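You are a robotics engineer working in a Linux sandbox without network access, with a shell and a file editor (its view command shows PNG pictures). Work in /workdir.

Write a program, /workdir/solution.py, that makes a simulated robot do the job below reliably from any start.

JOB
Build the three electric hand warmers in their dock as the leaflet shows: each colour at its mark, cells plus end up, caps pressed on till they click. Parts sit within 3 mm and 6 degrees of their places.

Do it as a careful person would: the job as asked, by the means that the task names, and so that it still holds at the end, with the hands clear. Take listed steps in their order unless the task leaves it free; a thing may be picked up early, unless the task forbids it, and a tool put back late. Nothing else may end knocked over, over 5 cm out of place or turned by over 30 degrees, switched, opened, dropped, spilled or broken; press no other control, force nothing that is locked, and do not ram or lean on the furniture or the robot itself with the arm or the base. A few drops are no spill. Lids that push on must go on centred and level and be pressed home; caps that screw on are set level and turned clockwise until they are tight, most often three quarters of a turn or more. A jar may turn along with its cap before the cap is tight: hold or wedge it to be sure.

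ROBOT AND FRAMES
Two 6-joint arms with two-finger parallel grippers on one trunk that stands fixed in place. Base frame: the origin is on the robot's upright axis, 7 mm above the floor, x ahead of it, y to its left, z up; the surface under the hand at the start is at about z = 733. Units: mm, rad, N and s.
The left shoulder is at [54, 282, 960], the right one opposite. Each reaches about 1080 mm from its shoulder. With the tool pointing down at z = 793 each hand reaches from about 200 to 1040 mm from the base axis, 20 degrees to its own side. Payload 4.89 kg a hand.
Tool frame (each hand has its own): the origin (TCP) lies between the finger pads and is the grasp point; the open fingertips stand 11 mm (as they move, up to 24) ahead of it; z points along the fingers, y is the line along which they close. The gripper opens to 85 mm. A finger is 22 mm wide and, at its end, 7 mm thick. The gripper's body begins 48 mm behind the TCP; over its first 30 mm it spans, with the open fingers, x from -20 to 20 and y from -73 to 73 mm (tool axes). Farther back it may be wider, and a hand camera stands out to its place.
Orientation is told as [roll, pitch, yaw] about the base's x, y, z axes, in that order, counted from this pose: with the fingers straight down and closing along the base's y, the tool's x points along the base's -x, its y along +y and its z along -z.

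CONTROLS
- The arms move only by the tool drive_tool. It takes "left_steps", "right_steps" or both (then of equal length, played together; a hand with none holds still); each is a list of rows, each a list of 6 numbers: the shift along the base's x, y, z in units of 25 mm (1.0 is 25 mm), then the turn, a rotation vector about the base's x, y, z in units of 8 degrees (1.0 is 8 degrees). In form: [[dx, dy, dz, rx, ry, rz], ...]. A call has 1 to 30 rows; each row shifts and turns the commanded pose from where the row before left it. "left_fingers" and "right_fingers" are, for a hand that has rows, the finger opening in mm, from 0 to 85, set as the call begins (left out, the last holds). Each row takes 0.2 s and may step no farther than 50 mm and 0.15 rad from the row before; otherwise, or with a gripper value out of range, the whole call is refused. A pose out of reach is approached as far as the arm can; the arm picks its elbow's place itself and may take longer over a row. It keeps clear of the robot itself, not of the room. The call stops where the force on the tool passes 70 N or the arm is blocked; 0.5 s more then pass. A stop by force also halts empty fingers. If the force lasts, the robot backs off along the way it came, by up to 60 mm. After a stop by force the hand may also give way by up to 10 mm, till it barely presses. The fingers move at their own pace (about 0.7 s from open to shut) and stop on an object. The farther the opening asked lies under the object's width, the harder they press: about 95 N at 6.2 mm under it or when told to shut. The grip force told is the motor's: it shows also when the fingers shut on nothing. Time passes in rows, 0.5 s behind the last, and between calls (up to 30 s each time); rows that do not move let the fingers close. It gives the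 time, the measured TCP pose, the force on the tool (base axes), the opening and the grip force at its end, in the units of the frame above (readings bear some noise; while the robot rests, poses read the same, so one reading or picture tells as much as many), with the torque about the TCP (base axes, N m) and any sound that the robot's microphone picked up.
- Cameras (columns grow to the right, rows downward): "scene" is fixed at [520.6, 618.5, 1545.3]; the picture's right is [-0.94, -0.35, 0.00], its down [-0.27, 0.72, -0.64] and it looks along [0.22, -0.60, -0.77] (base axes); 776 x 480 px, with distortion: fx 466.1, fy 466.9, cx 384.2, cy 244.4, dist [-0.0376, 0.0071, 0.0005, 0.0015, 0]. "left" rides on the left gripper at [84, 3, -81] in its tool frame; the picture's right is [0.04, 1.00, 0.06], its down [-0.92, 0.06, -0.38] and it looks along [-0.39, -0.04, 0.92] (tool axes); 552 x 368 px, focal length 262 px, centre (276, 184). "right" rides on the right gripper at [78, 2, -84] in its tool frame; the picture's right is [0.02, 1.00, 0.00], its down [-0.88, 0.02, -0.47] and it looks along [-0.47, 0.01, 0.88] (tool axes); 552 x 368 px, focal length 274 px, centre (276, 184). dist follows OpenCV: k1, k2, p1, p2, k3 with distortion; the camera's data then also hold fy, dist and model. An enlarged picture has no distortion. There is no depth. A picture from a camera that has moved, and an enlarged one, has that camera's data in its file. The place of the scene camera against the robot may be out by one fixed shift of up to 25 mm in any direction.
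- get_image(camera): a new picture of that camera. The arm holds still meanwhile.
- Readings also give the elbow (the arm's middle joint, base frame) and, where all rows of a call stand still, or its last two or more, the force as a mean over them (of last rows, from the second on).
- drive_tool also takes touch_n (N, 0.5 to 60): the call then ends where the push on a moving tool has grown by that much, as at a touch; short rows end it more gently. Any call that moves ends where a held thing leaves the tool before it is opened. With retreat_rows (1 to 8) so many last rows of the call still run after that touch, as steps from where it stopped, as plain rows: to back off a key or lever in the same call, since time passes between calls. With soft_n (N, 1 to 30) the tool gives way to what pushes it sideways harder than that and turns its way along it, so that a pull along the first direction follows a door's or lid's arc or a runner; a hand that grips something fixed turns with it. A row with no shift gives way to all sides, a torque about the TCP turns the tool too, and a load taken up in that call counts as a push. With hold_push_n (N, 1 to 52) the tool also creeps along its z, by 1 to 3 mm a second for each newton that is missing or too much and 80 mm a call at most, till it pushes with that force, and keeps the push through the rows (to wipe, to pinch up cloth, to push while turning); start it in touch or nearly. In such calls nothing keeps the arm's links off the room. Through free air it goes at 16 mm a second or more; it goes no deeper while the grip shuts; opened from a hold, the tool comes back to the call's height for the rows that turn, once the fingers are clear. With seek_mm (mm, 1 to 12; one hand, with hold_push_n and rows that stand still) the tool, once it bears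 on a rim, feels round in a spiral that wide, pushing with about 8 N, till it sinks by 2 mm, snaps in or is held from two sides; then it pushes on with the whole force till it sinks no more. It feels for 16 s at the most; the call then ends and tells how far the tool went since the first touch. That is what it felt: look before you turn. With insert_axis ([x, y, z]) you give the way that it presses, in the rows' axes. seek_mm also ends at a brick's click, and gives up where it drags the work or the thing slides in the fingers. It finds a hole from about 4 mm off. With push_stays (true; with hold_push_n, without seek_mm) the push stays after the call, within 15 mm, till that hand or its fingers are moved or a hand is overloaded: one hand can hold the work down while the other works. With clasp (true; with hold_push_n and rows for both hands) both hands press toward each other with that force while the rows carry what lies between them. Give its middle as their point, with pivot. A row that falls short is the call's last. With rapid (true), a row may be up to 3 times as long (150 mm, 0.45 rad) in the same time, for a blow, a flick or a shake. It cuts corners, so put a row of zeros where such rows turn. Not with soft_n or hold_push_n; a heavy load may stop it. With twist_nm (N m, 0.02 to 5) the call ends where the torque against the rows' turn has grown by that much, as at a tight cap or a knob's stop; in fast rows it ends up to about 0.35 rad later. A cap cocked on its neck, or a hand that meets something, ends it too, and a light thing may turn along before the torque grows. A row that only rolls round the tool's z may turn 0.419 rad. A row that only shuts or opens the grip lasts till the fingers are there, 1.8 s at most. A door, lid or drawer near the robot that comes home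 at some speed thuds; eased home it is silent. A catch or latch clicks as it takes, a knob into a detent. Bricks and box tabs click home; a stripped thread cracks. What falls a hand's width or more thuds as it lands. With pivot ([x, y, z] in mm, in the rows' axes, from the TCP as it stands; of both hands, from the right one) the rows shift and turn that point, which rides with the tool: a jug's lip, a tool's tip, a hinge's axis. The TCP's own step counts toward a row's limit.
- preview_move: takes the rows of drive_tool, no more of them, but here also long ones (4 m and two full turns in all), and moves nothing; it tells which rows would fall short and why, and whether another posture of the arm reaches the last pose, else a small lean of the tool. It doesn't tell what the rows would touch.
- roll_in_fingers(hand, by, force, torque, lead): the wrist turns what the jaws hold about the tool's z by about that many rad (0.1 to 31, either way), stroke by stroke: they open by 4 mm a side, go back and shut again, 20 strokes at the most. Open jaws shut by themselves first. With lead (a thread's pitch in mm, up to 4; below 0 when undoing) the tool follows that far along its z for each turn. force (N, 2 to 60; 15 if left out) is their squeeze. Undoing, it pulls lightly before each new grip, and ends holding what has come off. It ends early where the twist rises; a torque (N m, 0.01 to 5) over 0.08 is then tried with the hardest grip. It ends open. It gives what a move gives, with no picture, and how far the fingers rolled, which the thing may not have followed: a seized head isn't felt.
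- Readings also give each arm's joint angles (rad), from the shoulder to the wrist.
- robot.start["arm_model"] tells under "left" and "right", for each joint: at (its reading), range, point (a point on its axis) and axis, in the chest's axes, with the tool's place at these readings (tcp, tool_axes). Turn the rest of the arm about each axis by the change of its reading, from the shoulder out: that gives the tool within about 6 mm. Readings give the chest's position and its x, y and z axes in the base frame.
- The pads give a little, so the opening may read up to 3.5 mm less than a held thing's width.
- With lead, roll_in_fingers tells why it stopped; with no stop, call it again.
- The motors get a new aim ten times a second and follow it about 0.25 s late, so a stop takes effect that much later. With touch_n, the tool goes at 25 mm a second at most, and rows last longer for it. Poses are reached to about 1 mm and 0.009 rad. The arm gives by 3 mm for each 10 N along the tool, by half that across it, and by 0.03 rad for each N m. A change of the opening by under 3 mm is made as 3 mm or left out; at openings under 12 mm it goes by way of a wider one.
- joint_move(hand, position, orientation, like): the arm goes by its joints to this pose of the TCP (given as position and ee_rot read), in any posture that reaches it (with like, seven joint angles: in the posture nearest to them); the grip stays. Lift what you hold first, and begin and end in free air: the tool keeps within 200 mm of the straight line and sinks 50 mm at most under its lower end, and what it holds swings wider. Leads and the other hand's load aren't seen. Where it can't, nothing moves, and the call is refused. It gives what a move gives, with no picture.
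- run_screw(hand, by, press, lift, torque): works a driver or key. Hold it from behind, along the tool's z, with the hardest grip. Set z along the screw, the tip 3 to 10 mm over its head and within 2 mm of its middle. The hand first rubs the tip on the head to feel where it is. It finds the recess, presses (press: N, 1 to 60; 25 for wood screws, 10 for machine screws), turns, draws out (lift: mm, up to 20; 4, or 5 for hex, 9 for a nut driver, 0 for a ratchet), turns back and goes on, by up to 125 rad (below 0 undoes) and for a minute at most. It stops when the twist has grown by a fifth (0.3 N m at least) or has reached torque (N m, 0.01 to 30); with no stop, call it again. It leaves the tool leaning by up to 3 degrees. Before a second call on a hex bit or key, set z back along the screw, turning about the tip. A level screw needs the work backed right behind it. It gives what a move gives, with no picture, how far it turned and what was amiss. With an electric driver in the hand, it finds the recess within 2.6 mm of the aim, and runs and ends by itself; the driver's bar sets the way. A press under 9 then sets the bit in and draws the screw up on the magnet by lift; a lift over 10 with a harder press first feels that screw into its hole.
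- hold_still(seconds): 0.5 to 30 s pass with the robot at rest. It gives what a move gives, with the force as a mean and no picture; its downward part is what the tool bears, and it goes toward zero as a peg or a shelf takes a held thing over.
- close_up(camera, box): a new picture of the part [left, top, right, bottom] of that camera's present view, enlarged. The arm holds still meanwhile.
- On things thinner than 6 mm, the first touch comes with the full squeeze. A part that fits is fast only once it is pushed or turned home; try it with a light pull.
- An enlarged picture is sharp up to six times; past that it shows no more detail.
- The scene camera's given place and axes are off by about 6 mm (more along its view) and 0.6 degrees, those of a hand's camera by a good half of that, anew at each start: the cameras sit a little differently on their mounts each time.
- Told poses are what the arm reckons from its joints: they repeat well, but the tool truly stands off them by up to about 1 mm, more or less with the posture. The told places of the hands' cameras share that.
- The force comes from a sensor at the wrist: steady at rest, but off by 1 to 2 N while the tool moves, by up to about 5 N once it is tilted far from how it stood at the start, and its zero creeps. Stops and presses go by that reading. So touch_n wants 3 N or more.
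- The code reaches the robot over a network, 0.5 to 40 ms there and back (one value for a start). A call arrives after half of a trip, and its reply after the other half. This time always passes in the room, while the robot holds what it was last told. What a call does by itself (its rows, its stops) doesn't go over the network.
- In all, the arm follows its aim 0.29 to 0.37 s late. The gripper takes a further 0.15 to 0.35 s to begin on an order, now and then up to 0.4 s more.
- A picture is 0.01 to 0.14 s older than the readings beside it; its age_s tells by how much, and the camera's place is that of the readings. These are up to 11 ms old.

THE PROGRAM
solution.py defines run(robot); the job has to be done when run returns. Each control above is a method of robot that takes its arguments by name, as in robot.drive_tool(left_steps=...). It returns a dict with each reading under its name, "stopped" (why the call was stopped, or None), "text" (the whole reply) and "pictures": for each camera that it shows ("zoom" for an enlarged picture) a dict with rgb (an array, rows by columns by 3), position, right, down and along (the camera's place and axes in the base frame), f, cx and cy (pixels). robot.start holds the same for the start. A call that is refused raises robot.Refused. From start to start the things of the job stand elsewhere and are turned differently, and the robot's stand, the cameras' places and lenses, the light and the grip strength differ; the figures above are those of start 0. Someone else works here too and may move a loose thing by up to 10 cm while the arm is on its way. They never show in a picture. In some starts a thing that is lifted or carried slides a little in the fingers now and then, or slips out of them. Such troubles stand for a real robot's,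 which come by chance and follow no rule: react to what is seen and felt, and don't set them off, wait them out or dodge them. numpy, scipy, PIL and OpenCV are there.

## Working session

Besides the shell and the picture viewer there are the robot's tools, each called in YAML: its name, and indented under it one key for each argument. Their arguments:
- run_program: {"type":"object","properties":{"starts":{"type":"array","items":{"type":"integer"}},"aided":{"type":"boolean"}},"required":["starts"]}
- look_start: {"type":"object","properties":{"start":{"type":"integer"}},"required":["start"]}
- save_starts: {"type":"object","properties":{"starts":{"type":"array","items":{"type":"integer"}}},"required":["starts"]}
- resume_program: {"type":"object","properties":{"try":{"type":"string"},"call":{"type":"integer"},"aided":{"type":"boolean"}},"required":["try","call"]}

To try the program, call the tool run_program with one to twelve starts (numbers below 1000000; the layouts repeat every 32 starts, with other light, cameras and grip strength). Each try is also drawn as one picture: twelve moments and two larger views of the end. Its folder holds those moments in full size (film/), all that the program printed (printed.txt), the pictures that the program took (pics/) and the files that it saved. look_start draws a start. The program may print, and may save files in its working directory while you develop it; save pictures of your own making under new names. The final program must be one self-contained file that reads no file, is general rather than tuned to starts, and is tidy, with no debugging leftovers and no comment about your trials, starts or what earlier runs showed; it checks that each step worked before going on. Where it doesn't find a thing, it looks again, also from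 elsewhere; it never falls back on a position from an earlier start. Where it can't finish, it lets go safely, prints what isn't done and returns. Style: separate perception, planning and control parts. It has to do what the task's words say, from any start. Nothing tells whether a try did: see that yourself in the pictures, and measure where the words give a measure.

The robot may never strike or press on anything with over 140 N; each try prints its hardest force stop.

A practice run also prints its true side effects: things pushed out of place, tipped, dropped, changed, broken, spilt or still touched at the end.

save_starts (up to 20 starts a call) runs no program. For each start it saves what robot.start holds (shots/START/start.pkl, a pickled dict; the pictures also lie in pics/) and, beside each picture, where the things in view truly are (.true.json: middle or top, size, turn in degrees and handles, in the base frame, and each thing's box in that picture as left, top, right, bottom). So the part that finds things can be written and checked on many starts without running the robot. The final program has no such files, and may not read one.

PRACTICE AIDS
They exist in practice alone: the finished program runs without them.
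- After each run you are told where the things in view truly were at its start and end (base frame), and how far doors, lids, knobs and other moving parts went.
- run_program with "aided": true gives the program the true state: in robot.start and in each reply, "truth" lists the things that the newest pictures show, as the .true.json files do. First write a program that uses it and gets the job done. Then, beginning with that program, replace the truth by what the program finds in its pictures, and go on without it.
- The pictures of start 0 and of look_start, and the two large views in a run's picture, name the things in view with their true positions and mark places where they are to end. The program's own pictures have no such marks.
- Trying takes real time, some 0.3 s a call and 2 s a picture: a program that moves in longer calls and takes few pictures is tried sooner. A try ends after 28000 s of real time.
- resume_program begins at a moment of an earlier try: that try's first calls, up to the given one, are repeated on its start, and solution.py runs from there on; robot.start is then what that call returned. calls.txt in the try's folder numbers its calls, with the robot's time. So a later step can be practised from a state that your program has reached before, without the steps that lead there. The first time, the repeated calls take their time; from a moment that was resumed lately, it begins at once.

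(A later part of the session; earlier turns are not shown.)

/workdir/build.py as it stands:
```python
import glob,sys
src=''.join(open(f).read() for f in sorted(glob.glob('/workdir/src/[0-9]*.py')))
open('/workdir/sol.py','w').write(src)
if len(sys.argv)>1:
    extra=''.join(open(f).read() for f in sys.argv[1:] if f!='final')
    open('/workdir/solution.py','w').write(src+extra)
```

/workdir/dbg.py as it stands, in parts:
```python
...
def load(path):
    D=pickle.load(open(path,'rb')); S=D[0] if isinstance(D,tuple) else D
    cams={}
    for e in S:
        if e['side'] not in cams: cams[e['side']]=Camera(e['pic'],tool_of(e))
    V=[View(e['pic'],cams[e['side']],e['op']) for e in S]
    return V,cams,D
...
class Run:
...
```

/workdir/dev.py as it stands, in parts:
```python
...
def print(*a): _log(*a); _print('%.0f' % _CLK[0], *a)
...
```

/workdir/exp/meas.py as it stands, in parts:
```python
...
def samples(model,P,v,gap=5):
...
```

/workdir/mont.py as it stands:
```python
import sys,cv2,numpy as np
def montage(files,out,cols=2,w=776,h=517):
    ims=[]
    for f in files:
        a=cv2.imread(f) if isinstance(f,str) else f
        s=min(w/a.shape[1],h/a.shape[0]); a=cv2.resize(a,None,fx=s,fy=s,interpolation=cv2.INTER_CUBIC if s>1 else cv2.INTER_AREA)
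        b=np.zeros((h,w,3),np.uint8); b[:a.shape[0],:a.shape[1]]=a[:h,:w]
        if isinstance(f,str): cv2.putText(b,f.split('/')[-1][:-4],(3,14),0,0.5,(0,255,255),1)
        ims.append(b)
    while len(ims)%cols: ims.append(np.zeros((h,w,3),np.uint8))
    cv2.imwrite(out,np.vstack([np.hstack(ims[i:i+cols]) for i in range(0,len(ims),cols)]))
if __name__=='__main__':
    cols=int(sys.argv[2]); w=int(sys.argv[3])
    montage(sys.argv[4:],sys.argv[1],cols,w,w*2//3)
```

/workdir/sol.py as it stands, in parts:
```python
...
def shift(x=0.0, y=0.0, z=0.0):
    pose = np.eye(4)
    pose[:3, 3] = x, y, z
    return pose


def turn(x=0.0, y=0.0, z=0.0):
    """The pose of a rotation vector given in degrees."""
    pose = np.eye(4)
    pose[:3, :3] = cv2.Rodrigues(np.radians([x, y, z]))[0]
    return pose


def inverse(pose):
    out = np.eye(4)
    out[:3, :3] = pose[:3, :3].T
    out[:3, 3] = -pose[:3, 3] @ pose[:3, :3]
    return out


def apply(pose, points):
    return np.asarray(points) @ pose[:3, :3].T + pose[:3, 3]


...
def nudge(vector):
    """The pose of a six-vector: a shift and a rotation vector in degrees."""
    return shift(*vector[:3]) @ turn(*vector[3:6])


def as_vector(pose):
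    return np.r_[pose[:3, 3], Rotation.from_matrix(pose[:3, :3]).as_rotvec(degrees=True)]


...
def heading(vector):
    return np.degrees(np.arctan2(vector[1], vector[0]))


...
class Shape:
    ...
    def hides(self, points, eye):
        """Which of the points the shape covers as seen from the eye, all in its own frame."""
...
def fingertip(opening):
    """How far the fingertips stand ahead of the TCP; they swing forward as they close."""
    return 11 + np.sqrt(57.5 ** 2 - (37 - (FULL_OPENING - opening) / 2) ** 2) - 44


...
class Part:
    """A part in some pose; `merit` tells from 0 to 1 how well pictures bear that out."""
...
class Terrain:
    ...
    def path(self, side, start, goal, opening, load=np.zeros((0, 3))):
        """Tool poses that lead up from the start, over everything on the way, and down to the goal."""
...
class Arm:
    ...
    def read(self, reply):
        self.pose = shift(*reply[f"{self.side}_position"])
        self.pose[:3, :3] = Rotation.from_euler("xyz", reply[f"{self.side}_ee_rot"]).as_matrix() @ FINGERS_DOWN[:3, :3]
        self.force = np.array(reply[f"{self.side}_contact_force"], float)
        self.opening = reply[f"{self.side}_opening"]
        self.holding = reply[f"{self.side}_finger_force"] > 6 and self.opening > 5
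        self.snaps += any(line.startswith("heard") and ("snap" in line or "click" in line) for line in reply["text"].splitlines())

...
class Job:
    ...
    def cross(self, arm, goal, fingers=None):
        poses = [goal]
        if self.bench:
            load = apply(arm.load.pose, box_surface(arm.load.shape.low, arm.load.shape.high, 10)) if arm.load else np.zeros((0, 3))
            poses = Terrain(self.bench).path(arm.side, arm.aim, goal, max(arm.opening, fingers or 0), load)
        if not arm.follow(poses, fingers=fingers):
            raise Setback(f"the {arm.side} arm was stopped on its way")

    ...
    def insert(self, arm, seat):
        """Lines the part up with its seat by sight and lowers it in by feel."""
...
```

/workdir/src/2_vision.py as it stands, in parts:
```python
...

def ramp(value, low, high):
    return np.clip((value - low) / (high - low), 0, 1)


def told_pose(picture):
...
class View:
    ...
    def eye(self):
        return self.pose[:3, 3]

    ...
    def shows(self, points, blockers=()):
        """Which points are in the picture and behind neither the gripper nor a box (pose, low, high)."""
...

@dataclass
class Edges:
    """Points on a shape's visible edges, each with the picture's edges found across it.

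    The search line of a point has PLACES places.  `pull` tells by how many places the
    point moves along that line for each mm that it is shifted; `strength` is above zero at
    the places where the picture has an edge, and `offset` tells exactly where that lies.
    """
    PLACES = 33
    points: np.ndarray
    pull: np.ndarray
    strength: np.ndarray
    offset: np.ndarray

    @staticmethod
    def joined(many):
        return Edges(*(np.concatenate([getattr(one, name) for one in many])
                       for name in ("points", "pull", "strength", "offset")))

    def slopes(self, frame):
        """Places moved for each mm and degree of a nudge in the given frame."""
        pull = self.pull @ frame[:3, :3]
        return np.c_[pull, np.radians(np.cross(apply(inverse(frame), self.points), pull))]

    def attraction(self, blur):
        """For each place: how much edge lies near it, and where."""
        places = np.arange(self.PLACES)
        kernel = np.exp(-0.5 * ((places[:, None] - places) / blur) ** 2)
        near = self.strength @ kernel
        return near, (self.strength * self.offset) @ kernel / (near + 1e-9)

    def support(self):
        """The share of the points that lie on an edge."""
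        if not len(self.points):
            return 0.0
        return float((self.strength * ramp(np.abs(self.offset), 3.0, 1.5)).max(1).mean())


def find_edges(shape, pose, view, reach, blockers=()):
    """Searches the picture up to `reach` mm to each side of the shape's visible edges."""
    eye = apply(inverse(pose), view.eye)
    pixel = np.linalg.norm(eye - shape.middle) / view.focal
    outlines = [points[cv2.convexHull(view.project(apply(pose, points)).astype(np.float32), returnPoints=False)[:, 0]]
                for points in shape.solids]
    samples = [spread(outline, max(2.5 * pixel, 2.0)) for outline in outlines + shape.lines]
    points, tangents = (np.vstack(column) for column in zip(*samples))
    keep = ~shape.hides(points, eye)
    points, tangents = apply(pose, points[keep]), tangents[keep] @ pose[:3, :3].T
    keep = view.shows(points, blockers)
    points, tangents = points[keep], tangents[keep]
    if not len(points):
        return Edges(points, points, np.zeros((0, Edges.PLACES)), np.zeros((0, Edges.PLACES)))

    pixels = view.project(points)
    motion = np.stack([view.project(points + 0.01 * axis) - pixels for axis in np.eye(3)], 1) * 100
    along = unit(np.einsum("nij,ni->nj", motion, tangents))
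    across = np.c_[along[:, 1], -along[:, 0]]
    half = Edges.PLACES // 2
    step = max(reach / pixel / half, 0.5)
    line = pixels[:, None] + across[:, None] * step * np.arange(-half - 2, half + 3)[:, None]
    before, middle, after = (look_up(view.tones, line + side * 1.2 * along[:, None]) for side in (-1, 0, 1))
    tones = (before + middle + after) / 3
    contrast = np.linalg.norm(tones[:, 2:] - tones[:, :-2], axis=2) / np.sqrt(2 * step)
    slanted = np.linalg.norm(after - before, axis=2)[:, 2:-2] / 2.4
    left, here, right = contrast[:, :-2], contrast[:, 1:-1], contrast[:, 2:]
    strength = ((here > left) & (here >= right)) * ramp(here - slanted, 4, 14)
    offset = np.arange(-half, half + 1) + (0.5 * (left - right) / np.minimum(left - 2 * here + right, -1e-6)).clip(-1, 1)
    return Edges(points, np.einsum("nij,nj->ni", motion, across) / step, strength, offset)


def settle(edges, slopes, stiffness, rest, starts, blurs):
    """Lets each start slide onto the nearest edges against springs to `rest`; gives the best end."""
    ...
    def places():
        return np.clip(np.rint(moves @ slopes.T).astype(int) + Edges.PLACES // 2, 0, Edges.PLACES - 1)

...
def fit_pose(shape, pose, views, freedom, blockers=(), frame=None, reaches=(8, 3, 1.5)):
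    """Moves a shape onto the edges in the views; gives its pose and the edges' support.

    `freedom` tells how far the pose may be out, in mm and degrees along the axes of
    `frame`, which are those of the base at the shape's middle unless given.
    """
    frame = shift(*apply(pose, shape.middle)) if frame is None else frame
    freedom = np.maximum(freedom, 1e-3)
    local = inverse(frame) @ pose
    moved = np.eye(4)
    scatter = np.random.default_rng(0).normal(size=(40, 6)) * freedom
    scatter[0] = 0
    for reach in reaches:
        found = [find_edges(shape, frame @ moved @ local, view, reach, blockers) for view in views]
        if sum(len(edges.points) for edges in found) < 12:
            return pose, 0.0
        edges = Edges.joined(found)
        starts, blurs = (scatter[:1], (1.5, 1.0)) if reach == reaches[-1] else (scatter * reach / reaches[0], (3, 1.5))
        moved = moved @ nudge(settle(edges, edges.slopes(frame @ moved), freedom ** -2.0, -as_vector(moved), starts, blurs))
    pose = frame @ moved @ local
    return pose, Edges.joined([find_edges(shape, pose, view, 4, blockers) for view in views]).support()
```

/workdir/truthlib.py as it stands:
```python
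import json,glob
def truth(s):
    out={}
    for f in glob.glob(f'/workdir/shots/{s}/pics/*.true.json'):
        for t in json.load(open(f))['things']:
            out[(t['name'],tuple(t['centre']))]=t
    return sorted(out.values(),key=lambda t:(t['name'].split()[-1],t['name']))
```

View /workdir/tmp/m.png

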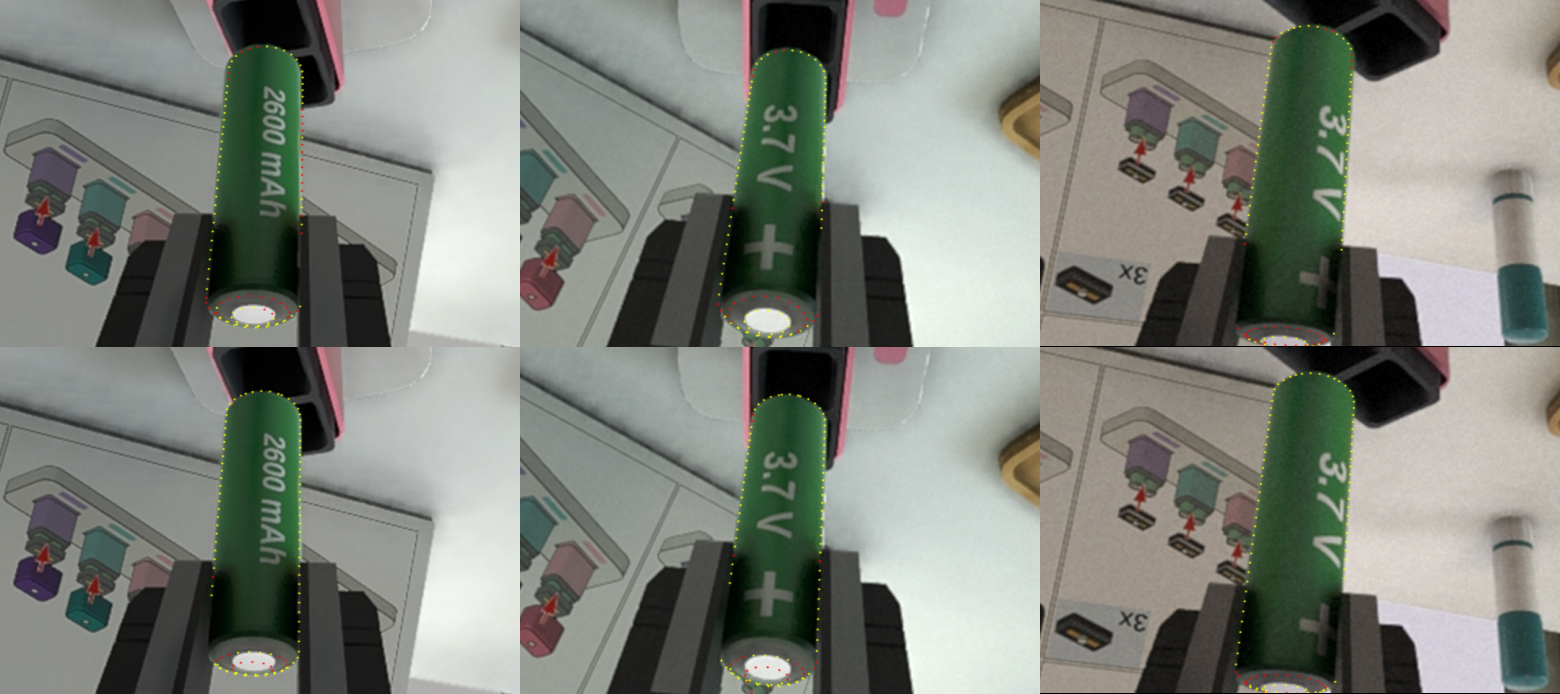

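```bash
cd /workdir && cat > ed.py <<'E'
def sub(f,a,b,n=1):
    f='/workdir/src/'+f if not f.startswith('/') else f
    s=open(f).read(); assert a in s,(f,a); open(f,'w').write(s.replace(a,b) if n==0 else s.replace(a,b,n))
def cut(f,a,b,new):
    """replace from the start of a up to the start of b (None = end)"""
    f='/workdir/src/'+f if not f.startswith('/') else f
    s=open(f).read(); i=s.index(a); j=s.index(b,i+1) if b else len(s); open(f,'w').write(s[:i]+new+s[j:])
E
python3 - <<'E'
from ed import *
f='2_vision.py'
cut(f,'@dataclass\nclass Edges','    def attraction','''@dataclass
class Edges:
    """Points on a shape's visible edges, each with the picture's edges found across it.

    The search line of a point has PLACES places.  `pull` tells by how many places the
    point moves along that line for each mm that it is shifted, and `swell` the same for each
    mm by which outlines look too wide.  `strength` is above zero at the places where the
    picture has an edge, and `offset` tells exactly where that lies.
    """
    PLACES = 33
    points: np.ndarray
    pull: np.ndarray
    swell: np.ndarray
    strength: np.ndarray
    offset: np.ndarray

    @staticmethod
    def joined(many):
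        return Edges(*(np.concatenate([vars(one)[name] for one in many]) for name in vars(many[0])))

    def slopes(self, frame):
        """Places moved for each mm and degree of a nudge in the given frame, and for each mm of swell."""
        pull = self.pull @ frame[:3, :3]
        return np.c_[pull, np.radians(np.cross(apply(inverse(frame), self.points), pull)), self.swell]

''')
sub(f,'''    keep = ~shape.hides(points, eye)
    points, tangents = apply(pose, points[keep]), tangents[keep] @ pose[:3, :3].T
    keep = view.shows(points, blockers)
    points, tangents = points[keep], tangents[keep]
    if not len(points):
        return Edges(points, points, np.zeros((0, Edges.PLACES)), np.zeros((0, Edges.PLACES)))
''','''    on_outline = np.arange(len(points)) < sum(len(sample[0]) for sample in samples[:len(outlines)])
    keep = ~shape.hides(points, eye)
    keep[keep] = view.shows(apply(pose, points[keep]), blockers)
    points, tangents = apply(pose, points[keep]), tangents[keep] @ pose[:3, :3].T
    if not len(points):
        return Edges(points, points, np.zeros(0), *np.zeros((2, 0, Edges.PLACES)))
''')
sub(f,'''motion, across) / step, strength, offset)''','''motion, across) / step, on_outline[keep] / (pixel * step), strength, offset)''')
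cut(f,'    freedom = np.maximum(freedom, 1e-3)',None,'''    freedom = np.r_[np.maximum(freedom, 1e-3), SWELL]
    local = inverse(frame) @ pose
    moved = np.eye(4)
    scatter = np.random.default_rng(0).normal(size=(40, 7)) * freedom
    scatter[0] = 0
    for reach in reaches:
        found = [find_edges(shape, frame @ moved @ local, view, reach, blockers) for view in views]
        if sum(len(edges.points) for edges in found) < 12:
            return pose, 0.0
        edges = Edges.joined(found)
        starts, blurs = (scatter[:1], (1.5, 1.0)) if reach == reaches[-1] else (scatter * reach / reaches[0], (3, 1.5))
        rest = np.r_[-as_vector(moved), 0]
        moved = moved @ nudge(settle(edges, edges.slopes(frame @ moved), freedom ** -2.0, rest, starts, blurs))
    pose = frame @ moved @ local
    return pose, Edges.joined([find_edges(shape, pose, view, 4, blockers) for view in views]).support()
''')
sub(f,'\n\n\ndef ramp','\nSWELL = 0.15  # by about so much glare and blur make outlines look too wide or too narrow\n\n\ndef ramp')
E
cat > tmp/t12.py <<'E'
import sys; sys.path.insert(0,'/workdir')
from dbg import *
for st in range(4):
    r=Run(f'010_start{st}')
    for h in pickle.load(open(f'runs/010_start{st}/holds.pkl','rb')):
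        if not h['first'] and not (st==0): continue
        v=r.V[h['k']]; held=Part(h['kind'],r.bench.shapes[h['kind']],v.tool@h['hold'])
        pinch=shift(*apply(v.tool,[0,0,fingertip(v.opening)-6]))@turn(z=heading(v.tool[:3,1])-90)
        o=''
        for fr in ([.3,.3,6,.3,.4,.3],[.3,.3,6,.3,8,.3],[5,.3,6,.3,10,.3]):
            p,s=fit_pose(held.shape,held.pose,[v],fr,frame=pinch,reaches=(16,8,4,2,1)); d=(p-held.pose)[:3,3]@pinch[:3,:3]
            o+=' | %.2f x%4.1f z%4.1f a%4.1f'%(s,d[0],d[2],as_vector(inverse(v.tool)@p@inverse(h['hold']))[4])
        if h['kind'] in('cell','cap') or abs(d[2])>1: print(st,h['k'],h['kind'][:4],'%3d'%np.degrees(np.arcsin(v.tool[2,0])),o)
E
python3 tmp/t12.py
```

```text
0 190 cell   0  | 0.94 x-0.2 z-0.8 a 0.2 | 0.94 x-0.3 z-0.8 a 0.4 | 0.95 x-0.1 z-1.1 a 0.4
0 202 cell  -7  | 0.92 x-0.1 z-0.4 a 0.2 | 0.92 x-0.2 z-0.5 a 0.4 | 0.91 x 0.3 z-1.0 a 0.6
0 214 cell   0  | 0.92 x-0.1 z-0.6 a 0.2 | 0.92 x-0.2 z-0.6 a 0.2 | 0.92 x-0.1 z-0.8 a 0.4
0 226 cell  -7  | 0.91 x-0.1 z 0.1 a 0.2 | 0.91 x-0.2 z 0.0 a 0.4 | 0.92 x 0.0 z-0.4 a 0.6
0 238 cell -24  | 0.71 x-0.1 z-0.6 a 0.1 | 0.73 x-1.2 z 0.3 a 1.3 | 0.85 x-0.1 z-1.4 a 5.4
0 242 cell -29  | 0.82 x 0.1 z-0.0 a 0.0 | 0.82 x 0.1 z-0.0 a 0.0 | 0.82 x 0.7 z-0.7 a 1.4
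0 246 cell -29  | 0.75 x-0.2 z 0.0 a 0.2 | 0.77 x-1.1 z 0.1 a 1.2 | 0.78 x-0.7 z-0.3 a 1.7
0 250 cell -30  | 0.73 x-0.2 z 0.0 a 0.1 | 0.77 x-1.7 z 0.0 a 1.8 | 0.76 x-1.8 z 0.1 a 1.7
0 254 cell -32  | 0.75 x-0.2 z 0.1 a 0.1 | 0.74 x-0.4 z 0.1 a 0.4 | 0.78 x 0.4 z 0.0 a-0.1
0 356 cell  -8  | 0.85 x-0.5 z-0.4 a 0.5 | 0.85 x-0.7 z-0.5 a 0.8 | 0.85 x-0.7 z-0.4 a 0.7
0 369 cell -23  | 0.76 x-0.4 z-0.4 a 0.3 | 0.75 x-1.5 z 0.5 a 1.6 | 0.78 x-1.2 z 0.1 a 2.1
0 465 cell -16  | 0.74 x-0.5 z-0.3 a 0.4 | 0.74 x-1.6 z 0.5 a 1.9 | 0.79 x 0.1 z-2.2 a 6.4
0 597 cap   0  | 0.77 x-0.2 z-0.3 a 0.1 | 0.77 x-0.5 z-0.4 a 1.9 | 0.83 x-1.0 z 0.2 a 1.6
0 621 cap   8  | 0.84 x-0.0 z 0.8 a 0.1 | 0.83 x-0.1 z 0.9 a 0.3 | 0.83 x-0.2 z 0.9 a 0.3
0 644 cap  -7  | 0.87 x-0.1 z-0.2 a 0.3 | 0.88 x-0.5 z-0.1 a 2.0 | 0.90 x-0.8 z 0.2 a 1.9
1 193 cell  -8  | 0.95 x 0.6 z-0.5 a-0.4 | 0.96 x 0.7 z-0.4 a-0.7 | 0.95 x 1.1 z-1.0 a-0.4
1 324 cell  -8  | 0.94 x-0.5 z-0.4 a 0.5 | 0.94 x-0.6 z-0.4 a 0.7 | 0.95 x-0.3 z-0.8 a 0.9
1 452 cell   0  | 0.94 x-0.2 z-0.3 a 0.2 | 0.94 x-0.3 z-0.3 a 0.3 | 0.94 x-0.2 z-0.5 a 0.4
1 465 cell  -7  | 0.91 x-0.3 z 0.2 a 0.2 | 0.91 x-0.3 z 0.1 a 0.3 | 0.91 x-0.3 z 0.1 a 0.3
1 593 cell  -8  | 0.93 x-0.1 z-0.0 a 0.2 | 0.93 x-0.1 z-0.0 a 0.2 | 0.93 x 0.1 z-0.4 a 0.3
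1 721 cell  -8  | 0.90 x-0.2 z-0.1 a 0.2 | 0.91 x-0.3 z-0.1 a 0.3 | 0.91 x-0.3 z-0.1 a 0.3
2 132 core   0  | 0.76 x-0.8 z-5.0 a 0.2 | 0.76 x-0.8 z-5.0 a 0.3 | 0.76 x-1.0 z-4.8 a 0.2
2 197 cell   0  | 0.91 x-0.8 z-0.1 a 0.7 | 0.89 x-1.0 z-0.2 a 1.0 | 0.91 x-0.9 z-0.3 a 1.0
2 209 cell   0  | 0.83 x-0.5 z 0.3 a 0.5 | 0.84 x-1.0 z 0.2 a 1.0 | 0.85 x-1.1 z 0.4 a 0.9
2 221 cell  -8  | 0.90 x-0.4 z-0.1 a 0.3 | 0.92 x-0.4 z-0.2 a 0.4 | 0.91 x-0.4 z-0.2 a 0.4
2 326 cell -16  | 0.91 x 0.1 z-0.2 a-0.0 | 0.91 x 0.1 z-0.2 a-0.0 | 0.90 x 0.4 z-0.4 a 0.2
2 338 cell -32  | 0.79 x-0.3 z 0.1 a 0.2 | 0.80 x-0.7 z 0.3 a 0.7 | 0.84 x-1.2 z 0.8 a-1.8
2 434 cell  -7  | 0.96 x-0.6 z-0.0 a 0.4 | 0.96 x-0.7 z-0.1 a 0.7 | 0.96 x-0.9 z 0.2 a 0.5
3 132 core   0  | 0.77 x-0.5 z 0.9 a 0.0 | 0.77 x-0.3 z 1.1 a-0.8 | 0.80 x-0.5 z 1.3 a-0.8
3 144 core  -8  | 0.81 x-0.5 z 1.0 a 0.2 | 0.81 x-0.5 z 1.0 a 0.2 | 0.81 x-0.7 z 1.1 a 0.2
```

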